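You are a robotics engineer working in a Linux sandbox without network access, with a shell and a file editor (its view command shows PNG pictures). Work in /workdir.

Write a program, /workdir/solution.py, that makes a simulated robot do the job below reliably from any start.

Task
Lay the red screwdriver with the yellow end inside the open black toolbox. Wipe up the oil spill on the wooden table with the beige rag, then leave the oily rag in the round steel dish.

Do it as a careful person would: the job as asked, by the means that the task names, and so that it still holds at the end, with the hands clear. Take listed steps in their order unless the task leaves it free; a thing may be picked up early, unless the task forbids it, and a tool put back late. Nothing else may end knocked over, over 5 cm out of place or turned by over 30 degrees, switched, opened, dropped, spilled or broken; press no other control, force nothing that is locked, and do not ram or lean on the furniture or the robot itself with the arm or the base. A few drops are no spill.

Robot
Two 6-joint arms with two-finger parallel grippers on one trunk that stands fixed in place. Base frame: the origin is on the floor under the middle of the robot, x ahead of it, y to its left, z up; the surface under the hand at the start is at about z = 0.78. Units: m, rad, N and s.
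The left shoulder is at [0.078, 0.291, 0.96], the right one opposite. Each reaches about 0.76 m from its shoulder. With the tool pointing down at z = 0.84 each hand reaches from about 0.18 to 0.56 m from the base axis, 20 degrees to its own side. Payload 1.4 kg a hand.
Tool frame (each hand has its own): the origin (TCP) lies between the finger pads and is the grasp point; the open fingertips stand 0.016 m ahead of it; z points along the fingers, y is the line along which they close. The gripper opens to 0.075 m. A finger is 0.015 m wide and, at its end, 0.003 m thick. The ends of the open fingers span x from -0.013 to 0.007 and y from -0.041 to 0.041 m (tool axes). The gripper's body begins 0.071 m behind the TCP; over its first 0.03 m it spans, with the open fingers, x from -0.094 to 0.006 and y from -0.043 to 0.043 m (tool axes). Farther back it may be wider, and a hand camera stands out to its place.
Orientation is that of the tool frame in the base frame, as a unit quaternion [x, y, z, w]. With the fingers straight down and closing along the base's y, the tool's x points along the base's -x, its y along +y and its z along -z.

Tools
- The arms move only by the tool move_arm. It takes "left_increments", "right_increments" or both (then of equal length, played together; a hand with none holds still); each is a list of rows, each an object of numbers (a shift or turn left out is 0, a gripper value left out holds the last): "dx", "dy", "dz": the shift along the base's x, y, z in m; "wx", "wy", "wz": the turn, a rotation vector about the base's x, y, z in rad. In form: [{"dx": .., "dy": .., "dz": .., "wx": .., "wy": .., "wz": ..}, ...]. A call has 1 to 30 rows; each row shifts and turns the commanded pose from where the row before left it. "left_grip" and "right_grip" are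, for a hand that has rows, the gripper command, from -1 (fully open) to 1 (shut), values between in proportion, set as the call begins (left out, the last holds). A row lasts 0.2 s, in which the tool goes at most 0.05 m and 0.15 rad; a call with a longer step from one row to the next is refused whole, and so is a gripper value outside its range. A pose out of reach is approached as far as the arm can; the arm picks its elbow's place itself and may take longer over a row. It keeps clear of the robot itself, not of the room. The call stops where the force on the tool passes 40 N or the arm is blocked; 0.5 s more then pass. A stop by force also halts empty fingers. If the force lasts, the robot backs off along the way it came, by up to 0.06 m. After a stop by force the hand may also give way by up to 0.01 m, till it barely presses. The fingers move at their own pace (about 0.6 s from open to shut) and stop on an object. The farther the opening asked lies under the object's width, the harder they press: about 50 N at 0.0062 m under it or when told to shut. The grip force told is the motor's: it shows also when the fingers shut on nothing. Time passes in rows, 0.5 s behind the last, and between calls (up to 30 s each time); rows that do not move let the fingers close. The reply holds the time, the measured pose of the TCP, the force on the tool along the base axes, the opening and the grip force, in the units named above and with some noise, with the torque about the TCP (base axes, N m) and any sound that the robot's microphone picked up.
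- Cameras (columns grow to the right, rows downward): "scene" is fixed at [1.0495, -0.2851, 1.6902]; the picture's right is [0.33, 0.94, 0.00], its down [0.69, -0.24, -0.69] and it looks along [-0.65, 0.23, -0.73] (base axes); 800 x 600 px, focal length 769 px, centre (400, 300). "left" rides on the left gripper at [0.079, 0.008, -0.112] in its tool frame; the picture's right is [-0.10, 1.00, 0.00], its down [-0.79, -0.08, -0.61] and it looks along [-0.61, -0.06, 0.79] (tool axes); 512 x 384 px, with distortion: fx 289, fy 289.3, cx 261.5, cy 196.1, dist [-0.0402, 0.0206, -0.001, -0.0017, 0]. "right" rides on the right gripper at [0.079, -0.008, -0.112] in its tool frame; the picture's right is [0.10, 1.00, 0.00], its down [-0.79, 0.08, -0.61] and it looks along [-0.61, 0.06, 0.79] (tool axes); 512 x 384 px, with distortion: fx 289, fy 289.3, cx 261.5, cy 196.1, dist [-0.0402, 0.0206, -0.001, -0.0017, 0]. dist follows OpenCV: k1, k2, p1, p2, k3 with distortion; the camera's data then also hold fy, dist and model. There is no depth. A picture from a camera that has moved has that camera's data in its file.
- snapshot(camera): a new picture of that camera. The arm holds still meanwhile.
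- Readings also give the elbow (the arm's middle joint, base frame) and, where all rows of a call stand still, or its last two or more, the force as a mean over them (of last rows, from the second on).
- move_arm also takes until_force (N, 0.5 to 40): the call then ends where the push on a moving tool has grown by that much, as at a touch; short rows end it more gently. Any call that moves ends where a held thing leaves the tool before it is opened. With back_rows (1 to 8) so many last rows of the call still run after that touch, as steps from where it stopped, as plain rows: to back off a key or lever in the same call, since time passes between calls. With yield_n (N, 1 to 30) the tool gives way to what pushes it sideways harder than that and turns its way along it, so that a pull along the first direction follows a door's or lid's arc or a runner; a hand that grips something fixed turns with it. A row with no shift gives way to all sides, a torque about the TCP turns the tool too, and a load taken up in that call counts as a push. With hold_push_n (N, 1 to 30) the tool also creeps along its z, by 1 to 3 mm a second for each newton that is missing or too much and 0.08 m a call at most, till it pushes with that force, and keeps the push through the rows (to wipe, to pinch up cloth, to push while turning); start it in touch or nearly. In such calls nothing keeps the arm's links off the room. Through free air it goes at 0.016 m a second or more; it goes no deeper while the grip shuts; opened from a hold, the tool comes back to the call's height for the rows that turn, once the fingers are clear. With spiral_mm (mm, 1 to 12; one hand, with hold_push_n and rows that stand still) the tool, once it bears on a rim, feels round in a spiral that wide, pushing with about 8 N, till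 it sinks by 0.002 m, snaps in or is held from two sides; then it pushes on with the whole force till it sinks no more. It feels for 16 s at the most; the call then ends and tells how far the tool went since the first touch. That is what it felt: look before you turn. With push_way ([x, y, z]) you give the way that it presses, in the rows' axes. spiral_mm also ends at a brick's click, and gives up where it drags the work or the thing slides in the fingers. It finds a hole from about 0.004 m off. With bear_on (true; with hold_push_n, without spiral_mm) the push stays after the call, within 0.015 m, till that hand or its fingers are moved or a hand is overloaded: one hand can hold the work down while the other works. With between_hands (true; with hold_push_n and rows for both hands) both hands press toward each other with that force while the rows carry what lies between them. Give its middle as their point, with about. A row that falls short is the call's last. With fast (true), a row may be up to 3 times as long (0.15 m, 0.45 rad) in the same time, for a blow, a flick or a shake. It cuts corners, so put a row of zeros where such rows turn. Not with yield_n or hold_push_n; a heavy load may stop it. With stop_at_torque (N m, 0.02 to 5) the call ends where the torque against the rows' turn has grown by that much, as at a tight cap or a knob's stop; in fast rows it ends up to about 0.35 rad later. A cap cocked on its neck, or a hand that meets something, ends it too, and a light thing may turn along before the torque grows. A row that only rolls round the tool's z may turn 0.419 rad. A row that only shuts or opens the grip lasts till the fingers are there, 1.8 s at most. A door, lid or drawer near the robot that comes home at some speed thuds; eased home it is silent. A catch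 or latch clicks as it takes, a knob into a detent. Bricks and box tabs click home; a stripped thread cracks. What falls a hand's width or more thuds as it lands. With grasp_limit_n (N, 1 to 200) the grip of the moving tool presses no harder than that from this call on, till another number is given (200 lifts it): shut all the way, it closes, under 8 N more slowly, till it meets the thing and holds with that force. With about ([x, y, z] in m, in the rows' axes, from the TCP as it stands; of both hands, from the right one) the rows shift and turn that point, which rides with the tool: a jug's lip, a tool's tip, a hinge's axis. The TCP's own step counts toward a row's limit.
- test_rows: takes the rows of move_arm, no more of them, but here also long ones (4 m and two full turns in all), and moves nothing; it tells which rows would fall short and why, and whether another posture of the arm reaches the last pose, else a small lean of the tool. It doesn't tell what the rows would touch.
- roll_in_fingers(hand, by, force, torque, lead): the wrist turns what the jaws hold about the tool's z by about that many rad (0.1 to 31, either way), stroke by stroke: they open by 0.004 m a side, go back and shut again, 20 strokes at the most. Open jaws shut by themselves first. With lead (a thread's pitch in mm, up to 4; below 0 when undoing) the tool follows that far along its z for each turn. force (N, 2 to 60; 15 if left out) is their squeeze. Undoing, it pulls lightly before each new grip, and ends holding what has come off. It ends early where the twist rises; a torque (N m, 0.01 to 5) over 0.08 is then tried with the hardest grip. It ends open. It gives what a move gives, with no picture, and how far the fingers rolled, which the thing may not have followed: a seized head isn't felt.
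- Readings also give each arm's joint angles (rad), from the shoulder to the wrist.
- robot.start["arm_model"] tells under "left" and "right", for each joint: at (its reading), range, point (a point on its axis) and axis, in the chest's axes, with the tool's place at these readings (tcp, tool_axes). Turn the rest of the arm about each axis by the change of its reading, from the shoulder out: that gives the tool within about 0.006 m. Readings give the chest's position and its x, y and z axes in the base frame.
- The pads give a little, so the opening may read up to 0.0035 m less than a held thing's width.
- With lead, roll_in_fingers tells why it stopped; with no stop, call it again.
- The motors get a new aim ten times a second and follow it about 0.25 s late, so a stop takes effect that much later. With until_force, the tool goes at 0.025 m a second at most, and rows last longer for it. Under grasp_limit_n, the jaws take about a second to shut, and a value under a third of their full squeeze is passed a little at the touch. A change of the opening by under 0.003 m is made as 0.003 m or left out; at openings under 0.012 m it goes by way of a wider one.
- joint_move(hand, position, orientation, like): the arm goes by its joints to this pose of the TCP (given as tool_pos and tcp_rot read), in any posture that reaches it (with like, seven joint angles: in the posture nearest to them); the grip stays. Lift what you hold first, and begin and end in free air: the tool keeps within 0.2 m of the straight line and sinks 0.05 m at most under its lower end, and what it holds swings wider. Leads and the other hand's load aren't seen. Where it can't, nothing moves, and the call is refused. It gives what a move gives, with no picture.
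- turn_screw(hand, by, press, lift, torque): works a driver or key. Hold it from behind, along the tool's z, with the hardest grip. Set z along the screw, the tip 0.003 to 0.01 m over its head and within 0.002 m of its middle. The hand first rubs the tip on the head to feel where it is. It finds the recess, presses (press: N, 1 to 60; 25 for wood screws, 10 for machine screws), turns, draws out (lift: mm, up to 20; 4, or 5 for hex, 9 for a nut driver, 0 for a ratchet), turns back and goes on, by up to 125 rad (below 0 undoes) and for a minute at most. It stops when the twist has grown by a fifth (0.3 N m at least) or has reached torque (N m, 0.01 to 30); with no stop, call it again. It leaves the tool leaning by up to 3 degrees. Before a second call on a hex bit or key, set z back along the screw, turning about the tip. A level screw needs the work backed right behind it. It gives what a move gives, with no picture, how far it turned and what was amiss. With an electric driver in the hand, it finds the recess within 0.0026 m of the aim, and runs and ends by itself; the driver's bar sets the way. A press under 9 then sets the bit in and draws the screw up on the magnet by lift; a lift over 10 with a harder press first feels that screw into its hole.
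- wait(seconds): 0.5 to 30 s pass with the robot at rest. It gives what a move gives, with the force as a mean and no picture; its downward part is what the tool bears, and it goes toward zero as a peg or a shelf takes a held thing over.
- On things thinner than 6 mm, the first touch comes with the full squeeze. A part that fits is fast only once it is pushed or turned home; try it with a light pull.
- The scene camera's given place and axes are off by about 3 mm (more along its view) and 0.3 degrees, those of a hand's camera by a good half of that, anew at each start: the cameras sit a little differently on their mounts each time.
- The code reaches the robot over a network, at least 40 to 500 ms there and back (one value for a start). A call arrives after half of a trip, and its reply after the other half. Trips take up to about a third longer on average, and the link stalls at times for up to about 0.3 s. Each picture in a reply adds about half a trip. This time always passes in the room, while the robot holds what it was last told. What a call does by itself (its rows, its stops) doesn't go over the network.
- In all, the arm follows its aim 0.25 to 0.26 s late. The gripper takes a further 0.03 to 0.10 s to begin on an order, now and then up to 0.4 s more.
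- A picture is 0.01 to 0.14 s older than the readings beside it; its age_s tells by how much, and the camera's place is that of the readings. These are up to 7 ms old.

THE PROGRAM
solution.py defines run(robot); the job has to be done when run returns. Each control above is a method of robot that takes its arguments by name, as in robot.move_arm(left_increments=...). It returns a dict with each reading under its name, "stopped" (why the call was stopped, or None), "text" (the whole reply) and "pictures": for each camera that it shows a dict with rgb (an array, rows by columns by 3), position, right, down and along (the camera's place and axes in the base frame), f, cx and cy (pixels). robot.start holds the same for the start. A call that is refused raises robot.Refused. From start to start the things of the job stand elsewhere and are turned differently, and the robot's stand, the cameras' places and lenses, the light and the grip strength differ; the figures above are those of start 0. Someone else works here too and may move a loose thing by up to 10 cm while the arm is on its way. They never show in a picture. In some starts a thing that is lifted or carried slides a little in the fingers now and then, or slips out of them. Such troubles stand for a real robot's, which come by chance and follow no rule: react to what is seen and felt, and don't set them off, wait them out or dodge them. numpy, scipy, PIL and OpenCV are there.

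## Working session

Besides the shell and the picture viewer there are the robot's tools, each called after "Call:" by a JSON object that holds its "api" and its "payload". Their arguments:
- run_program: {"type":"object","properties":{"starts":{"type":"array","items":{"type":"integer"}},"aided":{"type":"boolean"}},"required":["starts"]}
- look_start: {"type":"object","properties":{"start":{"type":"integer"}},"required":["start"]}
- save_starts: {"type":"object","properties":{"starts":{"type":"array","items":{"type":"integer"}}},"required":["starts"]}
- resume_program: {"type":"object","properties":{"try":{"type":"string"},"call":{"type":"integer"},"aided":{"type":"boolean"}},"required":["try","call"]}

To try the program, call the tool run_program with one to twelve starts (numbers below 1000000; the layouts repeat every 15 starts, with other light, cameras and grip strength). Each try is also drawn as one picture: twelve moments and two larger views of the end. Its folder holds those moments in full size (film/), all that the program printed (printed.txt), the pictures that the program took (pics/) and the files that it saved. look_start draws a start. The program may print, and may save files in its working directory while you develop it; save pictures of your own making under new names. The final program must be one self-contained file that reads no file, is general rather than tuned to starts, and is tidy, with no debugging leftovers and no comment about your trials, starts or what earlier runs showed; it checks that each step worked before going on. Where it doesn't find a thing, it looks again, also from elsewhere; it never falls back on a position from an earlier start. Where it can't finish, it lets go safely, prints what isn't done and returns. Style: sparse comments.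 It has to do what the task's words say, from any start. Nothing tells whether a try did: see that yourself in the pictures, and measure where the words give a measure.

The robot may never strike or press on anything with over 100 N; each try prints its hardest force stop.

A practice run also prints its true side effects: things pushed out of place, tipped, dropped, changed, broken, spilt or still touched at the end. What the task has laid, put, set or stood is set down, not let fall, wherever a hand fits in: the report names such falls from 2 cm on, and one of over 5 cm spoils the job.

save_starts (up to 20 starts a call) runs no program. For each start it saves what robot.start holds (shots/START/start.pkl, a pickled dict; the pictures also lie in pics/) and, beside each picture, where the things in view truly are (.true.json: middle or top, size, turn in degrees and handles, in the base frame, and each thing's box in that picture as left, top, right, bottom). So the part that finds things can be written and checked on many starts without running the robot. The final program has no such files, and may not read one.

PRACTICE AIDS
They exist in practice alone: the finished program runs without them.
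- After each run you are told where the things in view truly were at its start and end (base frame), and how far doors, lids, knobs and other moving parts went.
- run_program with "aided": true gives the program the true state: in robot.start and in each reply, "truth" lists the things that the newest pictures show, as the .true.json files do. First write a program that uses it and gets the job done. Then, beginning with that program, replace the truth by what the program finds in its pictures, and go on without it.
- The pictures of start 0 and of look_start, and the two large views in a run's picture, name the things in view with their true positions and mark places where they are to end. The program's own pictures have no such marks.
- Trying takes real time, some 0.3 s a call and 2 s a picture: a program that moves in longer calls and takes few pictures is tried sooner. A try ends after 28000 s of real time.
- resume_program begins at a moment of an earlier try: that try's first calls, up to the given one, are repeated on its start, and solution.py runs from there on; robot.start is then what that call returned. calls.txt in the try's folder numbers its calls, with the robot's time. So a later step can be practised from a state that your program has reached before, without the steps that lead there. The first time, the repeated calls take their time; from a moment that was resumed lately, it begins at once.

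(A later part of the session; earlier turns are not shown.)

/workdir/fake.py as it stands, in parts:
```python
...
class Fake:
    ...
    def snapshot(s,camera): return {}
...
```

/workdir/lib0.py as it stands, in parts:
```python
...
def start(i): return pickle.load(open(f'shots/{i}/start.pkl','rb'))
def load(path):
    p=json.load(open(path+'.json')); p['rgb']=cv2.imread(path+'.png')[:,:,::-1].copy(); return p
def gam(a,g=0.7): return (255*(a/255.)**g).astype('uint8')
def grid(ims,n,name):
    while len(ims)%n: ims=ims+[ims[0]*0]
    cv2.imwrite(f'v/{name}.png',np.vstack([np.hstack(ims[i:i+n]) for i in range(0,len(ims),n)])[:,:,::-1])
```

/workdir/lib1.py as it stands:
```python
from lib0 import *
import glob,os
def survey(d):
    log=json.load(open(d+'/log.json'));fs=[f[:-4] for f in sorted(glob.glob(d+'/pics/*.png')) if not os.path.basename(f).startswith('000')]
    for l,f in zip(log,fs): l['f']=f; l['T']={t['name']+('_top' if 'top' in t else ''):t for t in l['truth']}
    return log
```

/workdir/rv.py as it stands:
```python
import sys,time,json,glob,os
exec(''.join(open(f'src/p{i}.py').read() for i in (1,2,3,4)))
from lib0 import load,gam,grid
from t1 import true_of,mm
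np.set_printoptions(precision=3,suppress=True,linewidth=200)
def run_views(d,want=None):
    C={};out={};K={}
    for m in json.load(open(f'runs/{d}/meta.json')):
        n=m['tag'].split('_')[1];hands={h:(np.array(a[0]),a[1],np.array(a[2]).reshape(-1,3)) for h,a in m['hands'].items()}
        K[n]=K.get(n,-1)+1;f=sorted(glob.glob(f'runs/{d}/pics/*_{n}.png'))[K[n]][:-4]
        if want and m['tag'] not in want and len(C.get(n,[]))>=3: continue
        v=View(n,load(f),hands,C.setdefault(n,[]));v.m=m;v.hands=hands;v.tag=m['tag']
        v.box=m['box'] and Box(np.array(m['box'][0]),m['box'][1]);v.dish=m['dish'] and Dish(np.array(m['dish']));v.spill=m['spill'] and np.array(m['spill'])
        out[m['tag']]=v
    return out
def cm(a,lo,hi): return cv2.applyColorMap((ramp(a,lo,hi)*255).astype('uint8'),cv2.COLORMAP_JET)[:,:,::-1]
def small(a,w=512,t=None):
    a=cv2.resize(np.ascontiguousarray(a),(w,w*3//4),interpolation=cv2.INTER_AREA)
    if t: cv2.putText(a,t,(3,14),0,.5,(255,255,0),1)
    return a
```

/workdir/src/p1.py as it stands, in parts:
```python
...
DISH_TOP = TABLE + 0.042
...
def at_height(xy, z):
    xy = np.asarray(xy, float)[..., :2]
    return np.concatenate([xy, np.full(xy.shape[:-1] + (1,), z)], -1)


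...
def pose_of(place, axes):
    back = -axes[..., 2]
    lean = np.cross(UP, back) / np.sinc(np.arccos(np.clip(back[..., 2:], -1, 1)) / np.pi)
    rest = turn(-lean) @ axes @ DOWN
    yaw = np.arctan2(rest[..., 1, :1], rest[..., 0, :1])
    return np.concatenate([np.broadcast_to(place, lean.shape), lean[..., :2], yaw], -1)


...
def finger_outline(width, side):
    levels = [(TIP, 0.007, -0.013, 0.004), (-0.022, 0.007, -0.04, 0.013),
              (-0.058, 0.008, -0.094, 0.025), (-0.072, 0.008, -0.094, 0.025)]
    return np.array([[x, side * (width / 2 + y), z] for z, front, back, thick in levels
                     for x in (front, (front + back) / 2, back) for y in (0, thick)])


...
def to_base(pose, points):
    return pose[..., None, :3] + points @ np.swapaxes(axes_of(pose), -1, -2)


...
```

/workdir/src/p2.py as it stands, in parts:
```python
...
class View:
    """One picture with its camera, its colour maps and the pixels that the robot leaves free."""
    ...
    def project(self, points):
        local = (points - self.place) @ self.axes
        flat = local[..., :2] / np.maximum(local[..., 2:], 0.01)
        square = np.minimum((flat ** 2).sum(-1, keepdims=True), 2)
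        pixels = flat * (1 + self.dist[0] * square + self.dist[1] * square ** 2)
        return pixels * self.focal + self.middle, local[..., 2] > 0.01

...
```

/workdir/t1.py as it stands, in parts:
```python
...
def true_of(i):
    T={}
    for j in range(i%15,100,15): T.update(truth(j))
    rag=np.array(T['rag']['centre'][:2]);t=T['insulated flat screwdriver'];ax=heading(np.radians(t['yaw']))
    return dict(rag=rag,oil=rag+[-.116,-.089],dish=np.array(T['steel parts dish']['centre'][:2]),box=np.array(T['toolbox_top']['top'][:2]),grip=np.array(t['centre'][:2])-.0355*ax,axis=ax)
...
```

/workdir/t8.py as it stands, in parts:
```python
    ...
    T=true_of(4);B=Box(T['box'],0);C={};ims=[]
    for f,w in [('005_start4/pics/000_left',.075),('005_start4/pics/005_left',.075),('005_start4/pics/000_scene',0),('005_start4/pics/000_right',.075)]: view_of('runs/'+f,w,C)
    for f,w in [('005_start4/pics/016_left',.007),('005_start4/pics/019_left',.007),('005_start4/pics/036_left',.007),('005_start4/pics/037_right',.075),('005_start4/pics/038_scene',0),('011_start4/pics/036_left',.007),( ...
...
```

```bash
cd /workdir; cat fin.py; ls runs/024_start121/pics; ls runs/024_start186/pics; ls runs/024_start266/pics; ls runs/024_start314/pics; ls runs/024_start202/pics
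```

```text
# fin.py RUNDIRS: per run: oil before (scene), oil place after (hand), dish after (hand)
from rv import *
import re
ims=[]
for d in sys.argv[1:]:
    s=int(re.search(r'start(\d+)',d).group(1));T=true_of(s)
    def top(f,c,z,r=.11,n=250):
        p=load(f[:-4]);v=View.__new__(View);v.rgb=np.asarray(p['rgb']);v.place=np.array(p['position']);v.axes=np.array([p[k] for k in('right','down','along')]).T
        v.focal=np.array([p['f'],p.get('fy',p['f'])]);v.middle=np.array([p['cx'],p['cy']]);v.dist=np.array(p.get('dist',np.zeros(5)))
        g=lattice(c-r,c+r,2*r/n)[:n,:n];return np.ascontiguousarray(np.stack([v.sample(gam(v.rgb)[...,i],g,z) for i in range(3)],-1).astype('uint8'))
    L=sorted(glob.glob(d+'/pics/*_left.png'));S=sorted(glob.glob(d+'/pics/*_scene.png'))
    a=[top(S[1],T['oil'],TABLE),top(L[-2],T['oil'],TABLE),top(L[-1],T['dish'],DISH_TOP,.14)]
    for x,t in zip(a,('before','after','dish')): cv2.putText(x,f'{s} {t}',(3,14),0,.5,(255,255,0),1)
    ims+=a
grid(ims,6,'a')
000_left.json
000_left.png
000_right.json
000_right.png
000_scene.json
000_scene.png
004_scene.json
004_scene.png
005_left.json
005_left.png
006_right.json
006_right.png
008_right.json
008_right.png
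009_scene.json
009_scene.png
011_right.json
011_right.png
012_scene.json
012_scene.png
013_scene.json
013_scene.png
014_right.json
014_right.png
016_right.json
016_right.png
018_right.json
018_right.png
021_right.json
021_right.png
023_right.json
023_right.png
027_right.json
027_right.png
032_right.json
032_right.png
033_scene.json
033_scene.png
039_right.json
039_right.png
042_scene.json
042_scene.png
044_left.json
044_left.png
045_scene.json
045_scene.png
047_left.json
047_left.png
048_scene.json
048_scene.png
050_left.json
050_left.png
052_left.json
052_left.png
060_scene.json
060_scene.png
073_left.json
073_left.png
075_left.json
075_left.png
079_scene.json
079_scene.png
089_left.json
089_left.png
091_left.json
091_left.png
000_left.json
000_left.png
000_right.json
000_right.png
000_scene.json
000_scene.png
004_scene.json
004_scene.png
005_left.json
005_left.png
006_right.json
006_right.png
008_right.json
008_right.png
009_scene.json
009_scene.png
011_right.json
011_right.png
012_scene.json
012_scene.png
013_scene.json
013_scene.png
014_right.json
014_right.png
016_right.json
016_right.png
018_right.json
018_right.png
021_right.json
021_right.png
023_right.json
023_right.png
027_right.json
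027_right.png
032_right.json
032_right.png
033_scene.json
033_scene.png
039_right.json
039_right.png
042_scene.json
042_scene.png
044_left.json
044_left.png
045_scene.json
045_scene.png
046_left.json
046_left.png
048_left.json
048_left.png
049_scene.json
049_scene.png
051_left.json
051_left.png
053_left.json
053_left.png
061_scene.json
061_scene.png
072_left.json
072_left.png
075_left.json
075_left.png
078_scene.json
078_scene.png
088_left.json
088_left.png
090_left.json
090_left.png
000_left.json
000_left.png
000_right.json
000_right.png
000_scene.json
000_scene.png
004_scene.json
004_scene.png
005_left.json
005_left.png
006_right.json
006_right.png
008_right.json
008_right.png
009_scene.json
009_scene.png
011_right.json
011_right.png
012_scene.json
012_scene.png
013_scene.json
013_scene.png
015_right.json
015_right.png
018_right.json
018_right.png
022_right.json
022_right.png
027_right.json
027_right.png
028_scene.json
028_scene.png
034_right.json
034_right.png
037_scene.json
037_scene.png
039_left.json
039_left.png
040_scene.json
040_scene.png
042_left.json
042_left.png
045_left.json
045_left.png
053_scene.json
053_scene.png
066_left.json
066_left.png
068_left.json
068_left.png
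072_scene.json
072_scene.png
082_left.json
082_left.png
084_left.json
084_left.png
000_left.json
000_left.png
000_right.json
000_right.png
000_scene.json
000_scene.png
004_scene.json
004_scene.png
005_left.json
005_left.png
006_right.json
006_right.png
008_right.json
008_right.png
009_scene.json
009_scene.png
011_right.json
011_right.png
012_scene.json
012_scene.png
013_scene.json
013_scene.png
015_right.json
015_right.png
018_right.json
018_right.png
020_right.json
020_right.png
024_right.json
024_right.png
028_scene.json
028_scene.png
032_right.json
032_right.png
034_right.json
034_right.png
038_right.json
038_right.png
043_right.json
043_right.png
044_scene.json
044_scene.png
050_right.json
050_right.png
053_scene.json
053_scene.png
055_left.json
055_left.png
056_scene.json
056_scene.png
058_left.json
058_left.png
060_left.json
060_left.png
068_scene.json
068_scene.png
081_left.json
081_left.png
083_left.json
083_left.png
086_scene.json
086_scene.png
095_left.json
095_left.png
097_left.json
097_left.png
000_left.json
000_left.png
000_right.json
000_right.png
000_scene.json
000_scene.png
006_scene.json
006_scene.png
007_left.json
007_left.png
008_right.json
008_right.png
010_right.json
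010_right.png
011_scene.json
011_scene.png
013_right.json
013_right.png
014_scene.json
014_scene.png
015_scene.json
015_scene.png
017_right.json
017_right.png
020_right.json
020_right.png
022_right.json
022_right.png
026_right.json
026_right.png
031_right.json
031_right.png
032_scene.json
032_scene.png
038_right.json
038_right.png
041_scene.json
041_scene.png
043_left.json
043_left.png
044_scene.json
044_scene.png
046_left.json
046_left.png
049_left.json
049_left.png
057_scene.json
057_scene.png
068_left.json
068_left.png
071_left.json
071_left.png
074_scene.json
074_scene.png
084_left.json
084_left.png
086_left.json
086_left.png
087_scene.json
087_scene.png
089_left.json
089_left.png
091_left.json
091_left.png
098_left.json
098_left.png
102_scene.json
102_scene.png
110_left.json
110_left.png
113_left.json
113_left.png
```

View /workdir/runs/024_start121/film.png

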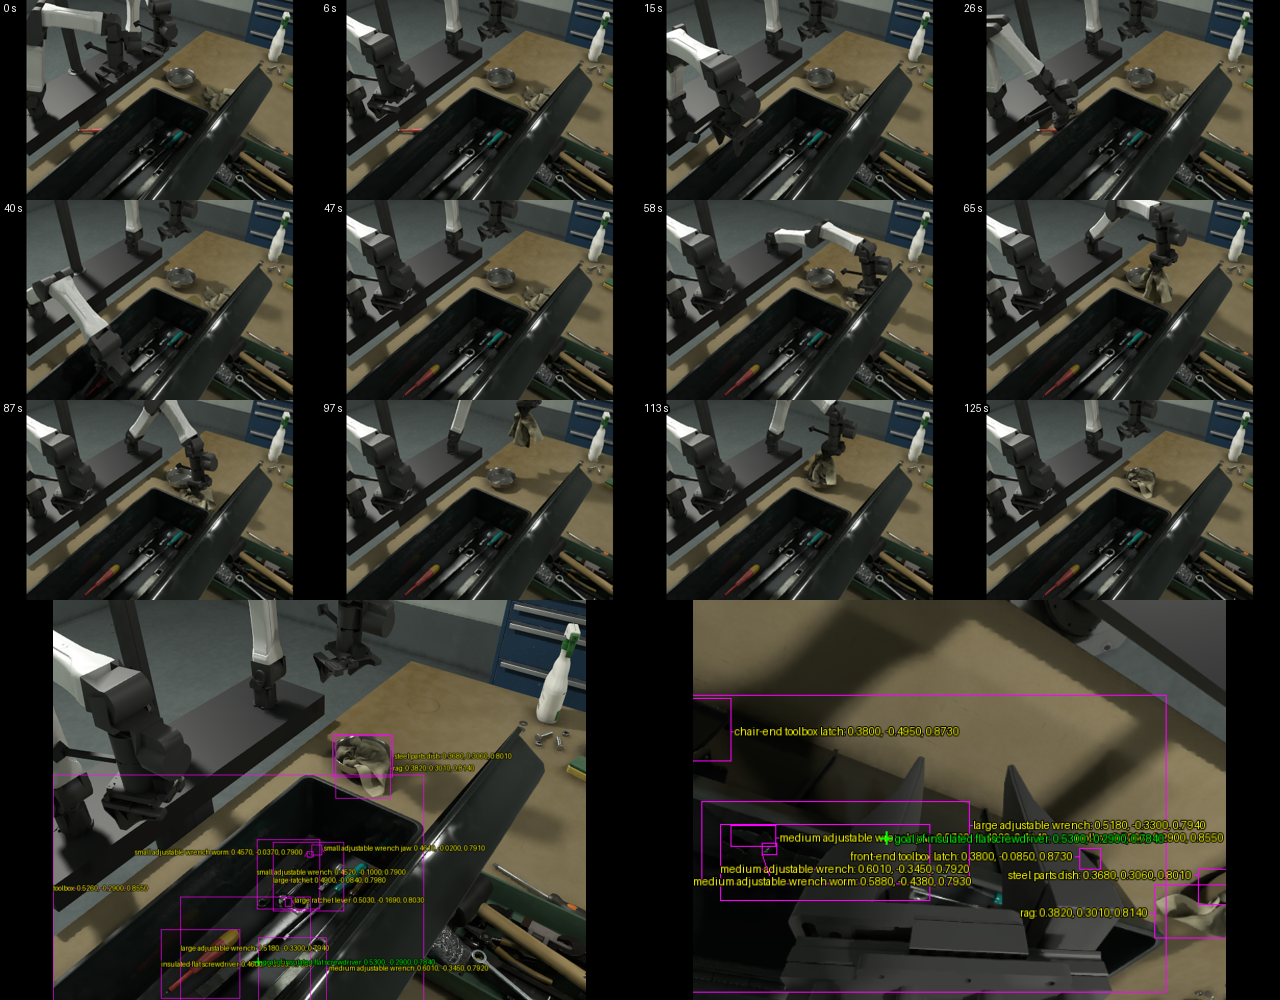

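```bash
cd /workdir && cat rv.py endv.py; cat runs/024_start314/calls.txt | sed -n 14,45p | cut -c1-200; cat runs/024_start314/printed.txt; cat runs/024_start202/calls.txt | sed -n 80,120p | cut -c1-160
```

```text
import sys,time,json,glob,os
exec(''.join(open(f'src/p{i}.py').read() for i in (1,2,3,4)))
from lib0 import load,gam,grid
from t1 import true_of,mm
np.set_printoptions(precision=3,suppress=True,linewidth=200)
def run_views(d,want=None):
    C={};out={};K={}
    for m in json.load(open(f'runs/{d}/meta.json')):
        n=m['tag'].split('_')[1];hands={h:(np.array(a[0]),a[1],np.array(a[2]).reshape(-1,3)) for h,a in m['hands'].items()}
        K[n]=K.get(n,-1)+1;f=sorted(glob.glob(f'runs/{d}/pics/*_{n}.png'))[K[n]][:-4]
        if want and m['tag'] not in want and len(C.get(n,[]))>=3: continue
        v=View(n,load(f),hands,C.setdefault(n,[]));v.m=m;v.hands=hands;v.tag=m['tag']
        v.box=m['box'] and Box(np.array(m['box'][0]),m['box'][1]);v.dish=m['dish'] and Dish(np.array(m['dish']));v.spill=m['spill'] and np.array(m['spill'])
        out[m['tag']]=v
    return out
def cm(a,lo,hi): return cv2.applyColorMap((ramp(a,lo,hi)*255).astype('uint8'),cv2.COLORMAP_JET)[:,:,::-1]
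def small(a,w=512,t=None):
    a=cv2.resize(np.ascontiguousarray(a),(w,w*3//4),interpolation=cv2.INTER_AREA)
    if t: cv2.putText(a,t,(3,14),0,.5,(255,255,0),1)
    return a
# endv.py RUNDIRS : last dish view, last oil view, its tint, scene crop before / after
from rv import *
from PIL import Image
ims=[]
for d in sys.argv[1:]:
    d=os.path.basename(d.rstrip('/'))
    M=json.load(open(f'runs/{d}/meta.json'));L=[m['tag'] for m in M if m['tag'].endswith('left')][-2:]
    V=run_views(d,L);a,b=V[L[0]],V[L[1]];s=V['000_scene']
    f=sorted(glob.glob(f'runs/{d}/film/*'));e=np.array(Image.open(f[-1]).convert('RGB'))
    c=s.project(at_height(b.spill,TABLE))[0]*e.shape[1]/800
    crop=lambda im:cv2.getRectSubPix(im,(280,210),(float(c[0]),float(c[1]-55)))
    ims+=[small(gam(a.rgb),384,d),small(gam(b.rgb),384),small(cm(b.yellow-1.5*blur(b.red,1.5),-.15,.3),384),small(gam(crop(e)),384)]
grid(ims,4,'a')
14 21.1 s snapshot
15 26.2 s move_arm
16 26.5 s snapshot
17 28.0 s move_arm
18 28.3 s snapshot
19 32.2 s move_arm
20 33.2 s move_arm
21 33.5 s snapshot
22 36.0 s move_arm
23 38.0 s move_arm
24 38.3 s snapshot
25 40.1 s move_arm
26 45.1 s move_arm
27 45.4 s snapshot
28 47.7 s move_arm
29 48.0 s snapshot
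30 51.9 s move_arm
31 52.9 s move_arm
32 53.2 s snapshot
33 55.1 s move_arm
34 56.5 s move_arm
35 61.5 s move_arm
36 61.8 s snapshot
37 62.3 s snapshot
38 66.1 s move_arm
39 70.1 s move_arm
40 71.9 s move_arm
41 73.4 s move_arm
42 73.7 s snapshot
43 79.0 s move_arm
44 79.3 s snapshot
45 81.4 s move_arm
Trying again: the right hand missed its hold.
80 155.1 s move_arm
81 155.3 s snapshot
82 157.2 s move_arm
83 159.3 s move_arm
84 159.5 s snapshot
85 166.4 s move_arm
86 173.2 s move_arm
87 177.1 s move_arm
88 178.8 s move_arm
89 180.3 s move_arm
90 182.2 s move_arm
91 182.4 s snapshot
92 186.2 s move_arm
93 186.4 s snapshot
94 189.7 s move_arm
```

```bash
cd /workdir && cat > z1.py <<'E'
from rv import *
import re
ims=[]
for d in sys.argv[1:]:
    s=int(re.search(r'start(\d+)',d).group(1));T=true_of(s)
    p=load(d+'/pics/000_scene');v=View.__new__(View);v.place=np.array(p['position']);v.axes=np.array([p[k] for k in('right','down','along')]).T
    v.focal=np.array([p['f'],p.get('fy',p['f'])]);v.middle=np.array([p['cx'],p['cy']]);v.dist=np.zeros(5)
    f=sorted(glob.glob(d+'/film/*.png'))[-1]
    im=cv2.imread(f)[...,::-1]
    k=im.shape[1]/800
    c=v.project(at_height(T['dish'],DISH_TOP))[0]*k
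    r=int(60*k)
    x,y=int(c[0]),int(c[1])
    a=np.ascontiguousarray(cv2.resize(gam(im[max(y-r,0):y+r,max(x-r,0):x+r]),(320,320),interpolation=cv2.INTER_CUBIC))
    cv2.putText(a,str(s),(3,14),0,.5,(255,255,0),1)
    ims.append(a)
grid(ims,4,'a')
E
python z1.py runs/024_*
```

```text
(no output)
```

View /workdir/v/a.png

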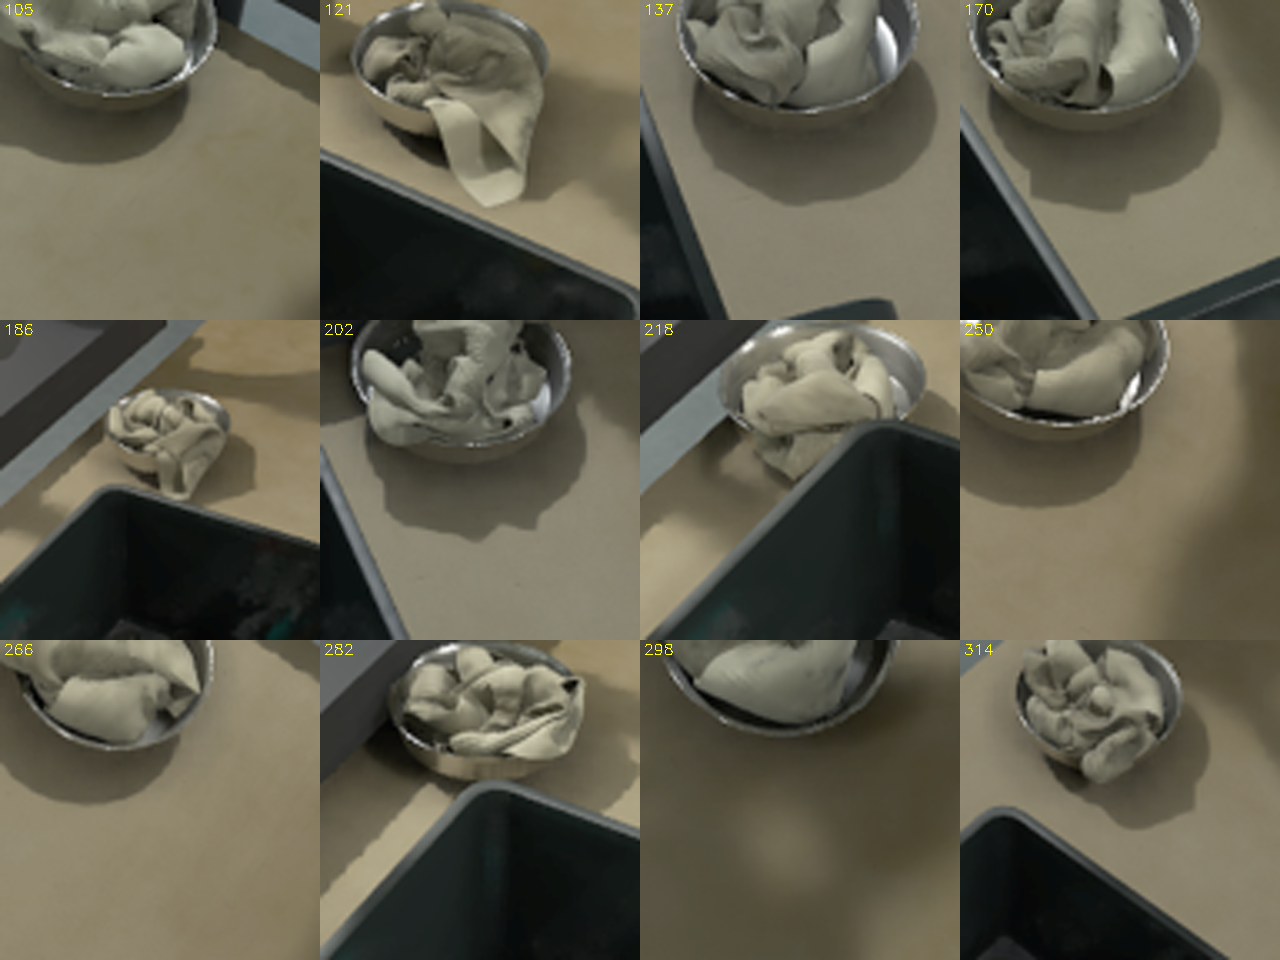

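```bash
cd /workdir && cat > z2.py <<'E'
from rv import *
ims=[]
for f in sys.argv[2:]:
    ims.append(small(gam(cv2.imread(f)[...,::-1]),420,f.split('/')[1][4:]+' '+os.path.basename(f)))
grid(ims,int(sys.argv[1]),'a')
E
P=runs/024_start314/pics; Q=runs/024_start202/pics
python z2.py 3 $P/018_right.png $P/020_right.png $P/024_right.png $P/032_right.png $P/034_right.png $P/038_right.png $Q/086_left.png $Q/091_left.png $Q/113_left.png; for f in 020 024 034 038; do python -c "
import json;d=json.load(open('$P/${f}_right.json'));print({k:d[k] for k in ('position','along')})"; done
```

```text
{'position': [0.3589, -0.1662, 0.9955], 'along': [-0.2761, 0.0017, -0.9611]}
{'position': [0.3836, -0.1835, 0.9334], 'along': [-0.2784, 0.0021, -0.9605]}
{'position': [0.196, -0.246, 0.9203], 'along': [0.8754, 0.2465, -0.416]}
{'position': [0.2295, -0.2421, 0.8562], 'along': [0.8798, 0.24, -0.4104]}
```

View /workdir/v/a.png

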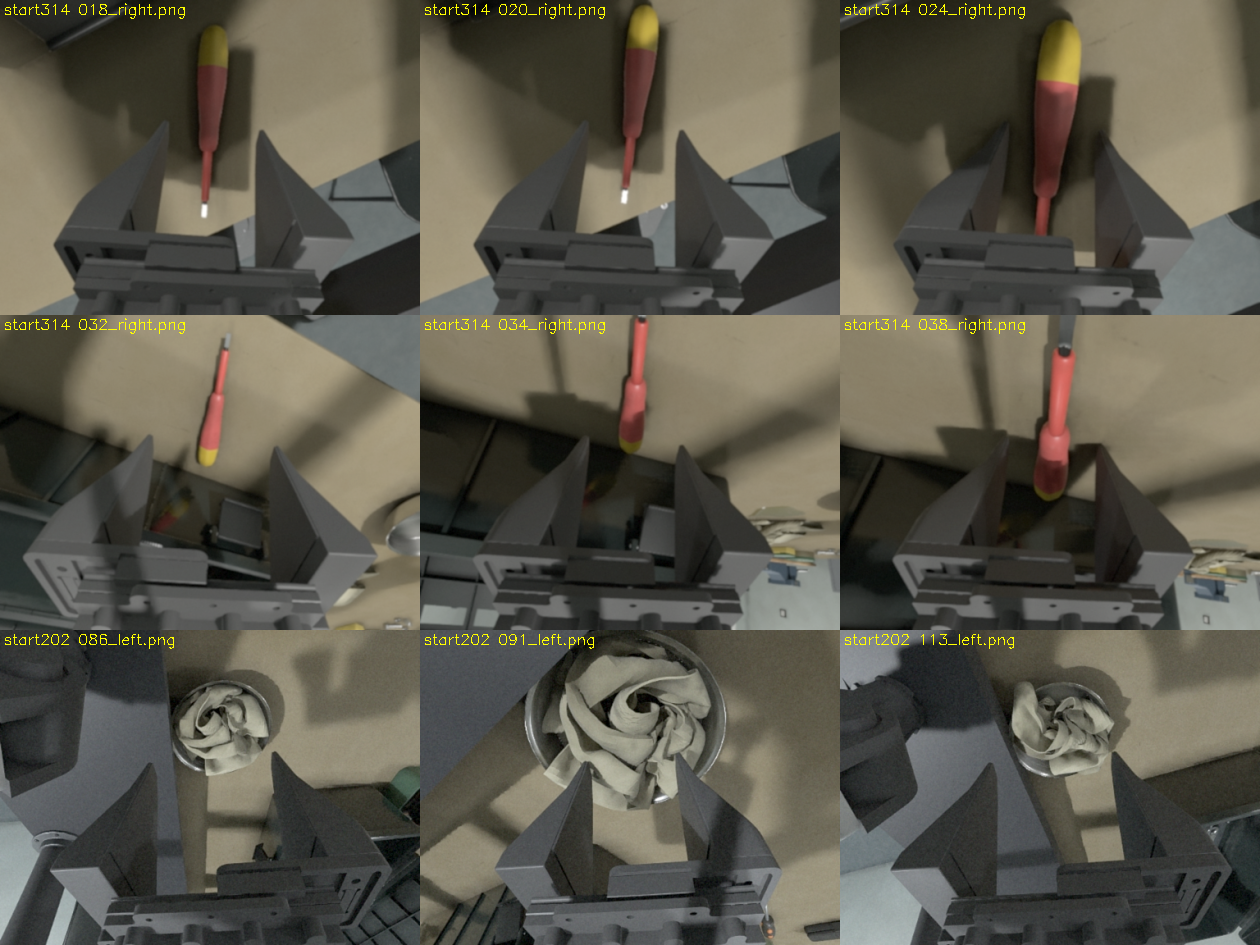

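```bash
cd /workdir && cat > solution.py <<'E'
def run(robot):
    s = robot.start
    print(s["text"])
    robot.snapshot(camera="right")
    robot.snapshot(camera="scene")
E
cat > z3.py <<'E'
from rv import *
Rc=np.array([[0.10,1,0],[-0.79,0.08,-0.61],[-0.61,0.06,0.79]]).T
u,_,vt=np.linalg.svd(Rc);Rc=u@vt
for f in sys.argv[1:]:
    p=json.load(open(f));A=np.array([p[k] for k in('right','down','along')]).T
    R=A@Rc.T;t=np.array(p['position'])-R@[0.079,-0.008,-0.112]
    print(f,pose_of(t,R),'tips z',to_base(pose_of(t,R),np.vstack([finger_outline(.056,s)[:6] for s in(-1,1)]))[:,2].min())
E
python z3.py runs/024_start314/pics/0{18,20,24,34,38}_right.json; python -c "
from t1 import true_of; print(true_of(314))"
```

```text
runs/024_start314/pics/018_right.json [ 0.327 -0.177  0.863 -0.232 -0.429  2.613] tips z 0.8421158666779537
runs/024_start314/pics/020_right.json [ 0.326 -0.168  0.862 -0.243 -0.332  2.678] tips z 0.8403043500764529
runs/024_start314/pics/024_right.json [ 0.35  -0.186  0.8   -0.244 -0.329  2.676] tips z 0.7782434640414782
runs/024_start314/pics/034_right.json [ 0.314 -0.213  0.858  0.059 -0.489  0.252] tips z 0.8387953003931132
runs/024_start314/pics/038_right.json [ 0.348 -0.21   0.795  0.053 -0.497  0.248] tips z 0.7752973598039009
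{'rag': array([0.671, 0.243]), 'oil': array([0.555, 0.154]), 'dish': array([0.373, 0.199]), 'box': array([ 0.58, -0.34]), 'grip': array([ 0.368 , -0.1892]), 'axis': array([-0.8746,  0.4848])}
```

Call:
{"api": "resume_program", "payload": {"try": "024_start314", "call": 22, "aided": true}}

```text
start 314: the program ran to its end; ended at 37 s after 2 calls; force stops 0; side effects: driver insulated is still touched; picture: runs/025_start314/film.png
truly, at the start (base frame, m): insulated flat screwdriver middle [0.337, -0.172, 0.792], turned 151.0 degrees; toolbox top [0.58, -0.34, 0.784], turned -180.0 degrees; rag middle [0.671, 0.243, 0.793], its own corners [[0.647, 0.182, 0.781], [0.548, 0.285, 0.794], [0.646, 0.265, 0.805], [0.805, 0.174, 0.781]], 27% lying open; parts dish top [0.373, 0.199, 0.794], turned -24.0 degrees; front-end toolbox latch middle [0.43, -0.135, 0.873], turned to 165.0 degrees (shut 0.0, open 165.0); steel parts dish middle [0.373, 0.199, 0.801], turned -24.0 degrees; small adjustable wrench middle [0.502, -0.15, 0.79], turned 90.0 degrees; small adjustable wrench worm middle [0.507, -0.087, 0.79], turned to 1161.3 degrees (shut 0.0, open 2555.0); small adjustable wrench jaw middle [0.511, -0.07, 0.791], slid to 0.0107 (shut 0.0, open 0.023); large ratchet middle [0.54, -0.134, 0.798], turned -90.0 degrees; short extension bar middle [0.58, -0.115, 0.792], turned -90.0 degrees; teal flat screwdriver middle [0.605, -0.164, 0.792], turned -97.0 degrees; brown cross-head screwdriver middle [0.64, -0.165, 0.796], turned -90.0 degrees; toolbox middle [0.576, -0.34, 0.855], turned -180.0 degrees; small ratchet middle [0.674, -0.143, 0.795], turned -90.0 degrees; large adjustable wrench middle [0.568, -0.38, 0.794], turned -94.0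 degrees
truly, at the end (base frame, m): insulated flat screwdriver middle [0.35, -0.185, 0.789], turned 160.0 degrees; toolbox top [0.58, -0.34, 0.784], turned -180.0 degrees; rag middle [0.671, 0.243, 0.793], its own corners [[0.647, 0.182, 0.781], [0.548, 0.285, 0.794], [0.646, 0.265, 0.805], [0.805, 0.174, 0.781]], 27% lying open; parts dish top [0.373, 0.199, 0.794], turned -24.0 degrees; front-end toolbox latch middle [0.43, -0.135, 0.873], turned to 165.0 degrees (shut 0.0, open 165.0); small adjustable wrench middle [0.502, -0.15, 0.79], turned 90.0 degrees; small adjustable wrench worm middle [0.507, -0.087, 0.79], turned to 1161.3 degrees (shut 0.0, open 2555.0); small adjustable wrench jaw middle [0.511, -0.07, 0.791], slid to 0.0107 (shut 0.0, open 0.023); large ratchet middle [0.54, -0.134, 0.798], turned -90.0 degrees; short extension bar middle [0.58, -0.115, 0.792], turned -90.0 degrees; steel parts dish middle [0.373, 0.199, 0.801], turned -24.0 degrees; teal flat screwdriver middle [0.605, -0.164, 0.792], turned -97.0 degrees; toolbox middle [0.576, -0.34, 0.855], turned -180.0 degrees; brown cross-head screwdriver middle [0.64, -0.165, 0.796], turned -90.0 degrees; large adjustable wrench middle [0.568, -0.38, 0.794], turned -94.0 degrees; small ratchet middle [0.674, -0.143, 0.795], turned -90.0 degrees
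truly, parts that move: front-end toolbox latch turns from 0 (shut) to 165 (open) degrees: 165 at the start, 165 to 165 on the way, 165 at the end; small adjustable wrench worm turns from 0 (shut) to 2555 (open) degrees: 1161.3 at the start, 1161.3 to 1161.3 on the way, 1161.3 at the end; small adjustable wrench jaw slides from 0 (shut) to 23 (open) mm: 10.7 at the start, 10.7 to 10.7 on the way, 10.7 at the end; large adjustable wrench worm turns from 0 (shut) to 2555 (open) degrees: 1858.1 at the start, 1858.1 to 1858.1 on the way, 1858.1 at the end; large adjustable wrench jaw slides from 0 (shut) to 44 (open) mm: 32 at the start, 32 to 32 on the way, 32 at the end; medium adjustable wrench worm turns from 0 (shut) to 2555 (open) degrees: 1509.7 at the start, 1509.7 to 1509.7 on the way, 1509.7 at the end; toolbox lid turns from 0 (shut) to 112 (open) degrees: 112 at the start, 112 to 112 on the way, 112 at the end
t: 36.0
left_tool_pos: [0.2734, 0.331, 1.0017]
left_tcp_rot: [0.198, 0.98, 0.002, 0.0]
left_wrist_force: [2.8, -0.4, 1.0]
left_mean force: [2.11, -0.47, 0.84]
left_torque: [0.02, -0.04, 0.04]
left_grip_width: 0.075
left_finger_force: 0.0
left_joint angles: [-0.051, -0.068, 0.0, 1.805, 1.401, 1.576, -0.45]
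left_elbow: [0.0619, 0.3, 1.223]
right_tool_pos: [0.3537, -0.1823, 0.8046]
right_tcp_rot: [0.951, -0.226, 0.195, 0.074]
right_wrist_force: [-1.0, 0.7, 1.8]
right_mean force: [-0.25, 0.1, 1.81]
right_torque: [-0.02, -0.09, -0.02]
right_grip_width: 0.0
right_finger_force: 41.1
right_joint angles: [0.71, 0.316, 0.0, 2.403, 0.305, 1.976, -1.99]
right_elbow: [0.137, -0.233, 1.2111]
right joints allow a turn about the tool's z of: [4.189, 0.0]
chest position: [0.0002, 0.0, 0.9599]
chest axes: [[1.0, 0.0, 0.0], [0.0, 1.0, 0.0], [0.0, 0.0, 1.0]]
```

```bash
cd /workdir && cp final_v1.py solution.py && ls runs/025_start314/pics && python z2.py 3 runs/024_start314/pics/024_right.png $(ls runs/025_start314/pics/*_right.png | tail -1) $(ls runs/025_start314/pics/*_scene.png | tail -1)
```

```text
029_right.json
029_right.png
030_scene.json
030_scene.png
```

View /workdir/v/a.png

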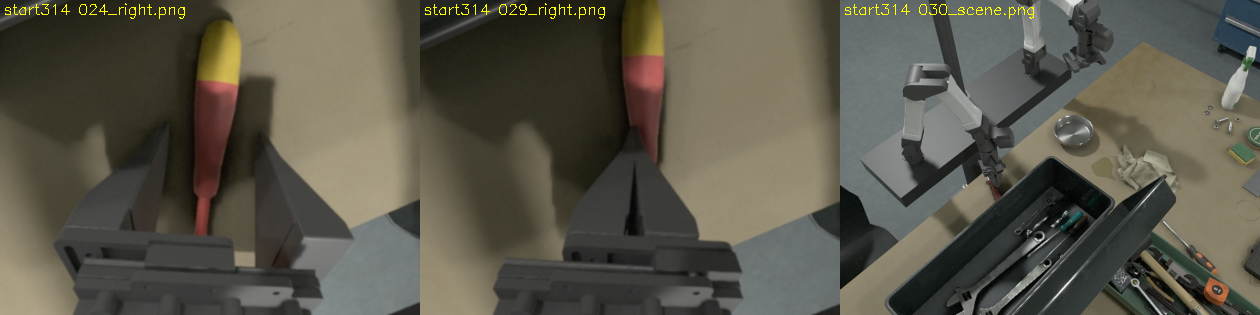

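```bash
cd /workdir
cp -r src src_v1; cat build.sh; ls src; cat src/dbg.py; cat src/xf1.py; python - <<'E'
import json,glob
f=sorted(glob.glob('shots/0/pics/*scene*.true.json')+glob.glob('shots/0/*scene*.true.json'))[0]
d=json.load(open(f))
for t in (d if isinstance(d,list) else d.get('things',d)):
    if 'rag' in str(t)[:80] or 'dish' in str(t)[:80]: print(t)
E
cat fake.py | head -70; cat sub.py
```

```text
#!/bin/bash
# build.sh [extra files]: concatenates src/p1..p4 (+ extras) into solution.py
cd /workdir; cat src/p1.py src/p2.py src/p3.py src/p4.py $(for x in "$@"; do echo src/$x.py; done) > solution.py; python3 -m py_compile solution.py
dbg.py
only1.py
p1.py
p2.py
p3.py
p4.py
x1.py
x2.py
x3.py
x_base.py
xf.py
xf1.py
xr.py


import json as _json, time as _time, traceback as _tb
np.set_printoptions(precision=3, suppress=True, linewidth=200)
_log = open("log.txt", "w"); _meta = []; _last = {}
def _say(*a): print(*a, file=_log, flush=True)
def _short(x):
    if isinstance(x, Patch): return f"Patch({x.centre} {x.area*1e4:.1f} {x.whole})"
    if isinstance(x, list): return "[" + " ".join(map(_short, x)) + "]"
    return str(x)
def _wrap(name):
    f = globals()[name]
    def g(*a, **k):
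        t = _time.process_time(); r = f(*a, **k); _say(f"      {name} {getattr(a[0],'tag','')} -> {_short(r)} ({_time.process_time()-t:.1f}s)"); return r
    globals()[name] = g
for _n in "find_box refit_near_rim find_driver find_dish find_rag find_oil overhang".split(): _wrap(_n)
def _wrapm(cls, name):
    f = getattr(cls, name)
    def g(self, *a, **k):
        _say(f"== {name}"); return f(self, *a, **k)
    setattr(cls, name, g)
for _n in "survey take_driver lay_driver stow_driver take_rag wipe lay_rag clean_up withdraw locate".split(): _wrapm(Job, _n)
_calls = [0]
class _Spy:
    def __init__(s, r): s.r = r; s.start = r.start; s.Refused = r.Refused
    def snapshot(s, **k): _calls[0] += 1; return s.r.snapshot(**k)
    def move_arm(s, **k): _calls[0] += 1; return s.r.move_arm(**k)
_play = Hand.play
def _p(self, path, width=None, **k):
    try: _play(self, path, width, **k)
    finally:
        r = self.rig.state
        extra = [l for l in r['text'].split('\n') if l and not l.startswith(('t:', 'left_', 'right_', 'chest', 'left joints', 'right joints', 'stops so far'))]
        gap = self.gap(path, self.width, self.load).min()
        _say(f"{_calls[0]} t{r['t']} {self.name[0]} n{len(path)-1} to {path[-1]} err {np.round((self.pose-path[-1])[:3]*1000)} F {r[self.name+'_wrist_force']} w {self.width} gap {gap:.3f}", r['stopped'] or '', extra or '')
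Hand.play = _p
_view = Rig.view
def _v(self, camera, reply):
    v = _view(self, camera, reply); v.tag = f"{_calls[0]:03d}_{camera}"
    _meta.append(dict(tag=v.tag, hands={h.name: [h.pose.tolist(), h.width, h.load.tolist()] for h in (self.left, self.right)},
                      box=self.box and [self.box.centre.tolist(), float(self.box.yaw)], dish=self.dish and self.dish.centre.tolist(),
                      spill=getattr(self, 'spill', None) and self.spill.centre.tolist()))
    _json.dump(_meta, open("meta.json", "w"))
    for t in reply.get('truth', []):
        if t['name'] in ('rag', 'insulated flat screwdriver', 'steel parts dish') and _last.get(t['name']) != t.get('centre'):
            _last[t['name']] = t.get('centre'); _say("      truth", t['name'], t.get('centre'), t.get('yaw'), t.get('tilt'), t.get('corners', ''))
    return v
Rig.view = _v
_run = run
def run(robot):
    try: _run(_Spy(robot))
    except Exception: _say(_tb.format_exc()); raise
    print("calls", _calls[0], "cpu", round(_time.process_time()))


# fault injection
_F = {}
_lay = Job.lay_rag
def _badlay(self):
    if not _F.get('lay'):
        _F['lay'] = 1; rng = np.random.default_rng(int(self.robot.start['left_tool_pos'][0] * 1e5))
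        off = rng.uniform(.03, .07) * heading(rng.uniform(-1.7, 1.7)); _say("INJECT bad lay", off)
        h = self.left; p = upright(self.dish.centre + off, .975, bearing('left', self.dish.centre))
        h.hop(h.above(p, .08)); h.follow(shifted(p, -.115 * UP), .03); h.release(); h.follow(p); return
    _lay(self)
Job.lay_rag = _badlay
{'name': 'rag', 'centre': [0.621, 0.144, 0.793], 'corners': [[0.498, 0.185, 0.794], [0.549, 0.081, 0.787], [0.755, 0.075, 0.781], [0.75, 0.178, 0.788]], 'top_z': 0.827, 'own_corners': [[0.597, 0.082, 0.781], [0.498, 0.185, 0.794], [0.596, 0.165, 0.805], [0.755, 0.075, 0.781]], 'lies_open': 0.27, 'box': [527, 383, 676, 575]}
{'name': 'parts dish', 'top': [0.274, 0.105, 0.794], 'size': [0.094, 0.094], 'yaw': 152.0}
{'name': 'steel parts dish', 'centre': [0.274, 0.105, 0.801], 'size': [0.15, 0.146, 0.042], 'yaw': 152.0, 'tilt': 0, 'foot_top_z': [0.78, 0.822], 'box': [422, 248, 517, 323]}
import sys,time,os
os.environ['OMP_NUM_THREADS']='1';os.environ['OPENBLAS_NUM_THREADS']='1'
exec(''.join(open(f'src/p{i}.py').read() for i in (1,2,3,4)))
from t1 import start,true_of
np.set_printoptions(precision=3,suppress=True,linewidth=200)
V=int(os.environ.get('V',0))
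class Fake:
    class Refused(Exception): pass
    def __init__(s,i,T):
        s.start=start(i);s.st=dict(s.start);s.T=T;s.rows={'left':0,'right':0};s.worst=(9,'');s.room=9;s.over=[.2]*int(os.environ.get('RE',0))
    def snapshot(s,camera): return {}
    def move_arm(s,**k):
        h='left' if 'left_increments' in k else 'right';st=s.st=dict(s.st)
        p=np.array(st[h+'_tool_pos']);R=Rotation.from_quat(st[h+'_tcp_rot']);P=[]
        assert 1<=len(k[h+'_increments'])<=30
        for r in k[h+'_increments']:
            v=np.array(list(r.values()));assert norm(v[:3])<.05 and norm(v[3:])<.15,v
            p=p+v[:3];R=Rotation.from_rotvec(v[3:])*R;P.append(pose_of(p,R.as_matrix()))
        P=np.array(P);s.rows[h]+=len(P)+4
        st[h+'_tool_pos']=p;st[h+'_tcp_rot']=R.as_quat()
        if h+'_grip' in k:
            w=.075*(1-k[h+'_grip'])/2
            if w<.001: w=.025 if h=='right' else .007
            elif h=='right' and st[h+'_grip_width']==.025: s.T['grip']=p[:2];s.place=P[-1]
            st[h+'_grip_width']=w
            if w in(.025,.007): setattr(s,h,P[-1])
        H=getattr(JOB,h);g=clearance(h,P,st[h+'_grip_width'],H.load,Box(s.T['box'],0),Dish(s.T['dish'])).min();room=posture(h,P)[0].min()
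        fn=[f.function for f in __import__('inspect').stack(0)][2:6]
        if 'unfold' not in fn: s.worst=min(s.worst,(round(float(g),3),'/'.join(fn[1:3])));s.room=min(s.room,room)
        if V: print(h,len(P),P[-1],'gap %.3f room %.2f'%(g,room),fn)
        return st
class FV:
    name='scene';red=0
    def sees(s,p,z): return np.ones(p.shape[:-1],bool)
    def sample(s,i,p,z): return np.ones(p.shape[:-1])
def ell(c,a,b):
    g=lattice((0.12,-.25),(.98,.62),.002).reshape(-1,2);p=g[norm((g-c)/[a,b])<1];return Patch(p.mean(0),p,len(p)*4e-6,True)
Rig.view=lambda s,c,r:FV()
find_box=lambda v,b=None:Box(R.T['box'],0.);refit_near_rim=lambda v,b,p:b
box_clutter=lambda v,b,p:1.*((in_box(b,p)[...,0]>-.05)|(in_box(b,p)[...,1]>.09))*bool(v)*.5
find_driver=lambda v:Driver(R.T['grip'],R.T['axis']);find_dish=lambda v,*a:Dish(R.T['dish'])
find_rag=lambda v,b:ell(R.T['dish']+[.02,.02],.085,.075) if JOB.poor_lays else ell(R.T['rag'],.12,.085);find_oil=lambda v,b,near=None,l=0:[ell(R.T['oil'],.043,.04)] if near is None else []
rag_mask=bare_table=lambda *a:None;overhang=lambda *a:R.over.pop() if R.over else 0
_i=Job.__init__
def init(s,r):
    global JOB;JOB=s;_i(s,r)
Job.__init__=init
def moved(T,rng):
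    while 1:
        U=dict(T);mv=lambda:rng.uniform(.03,.1)*heading(rng.uniform(0,7))
        for k in('grip','dish','rag'): U[k]=T[k]+mv()
        U['axis']=heading(rng.uniform(0,7));sd=U['grip']+np.linspace(-.048,.119,9)[:,None]*U['axis']
        B=Box(T['box'],0)
        if (np.abs(in_box(B,sd))<BOX_FOOT+.04).all(1).any() or sd[:,0].min()<.15 or U['grip'][0]<.19 or norm(sd-U['dish']).min()<.1: continue
        if U['dish'][0]<.23 or norm(U['dish']-U['oil'])<.13 or norm(U['dish']-U['rag'])<.2 or to_box(B,at_height(U['dish'],.8))<.08: continue
        return U
for i in map(int,sys.argv[1:]):
    T=true_of(i%15)
    if i>=15: T=moved(T,np.random.default_rng(i))
    T0=dict(T);R=Fake(i%15,T);t=time.time();run(R);g=lambda n:getattr(R,n,np.zeros(6))
    print(i,R.rows,'worst',R.worst,'room %.2f'%R.room,'%.0fs'%(time.time()-t),'grasp',g('right')[2:],'place',g('place')[:2]-T['box'],g('place')[3:],'pinch',g('left')[:2]-T['rag'],g('left')[3:],{k:T0[k] for k in T0} if V else '')
def sub(f,a,b):
    f='src/'+f+'.py' if '/' not in f and '.' not in f else f
    s=open(f).read(); assert s.count(a)==1,(f,a,s.count(a)); open(f,'w').write(s.replace(a,b))
```

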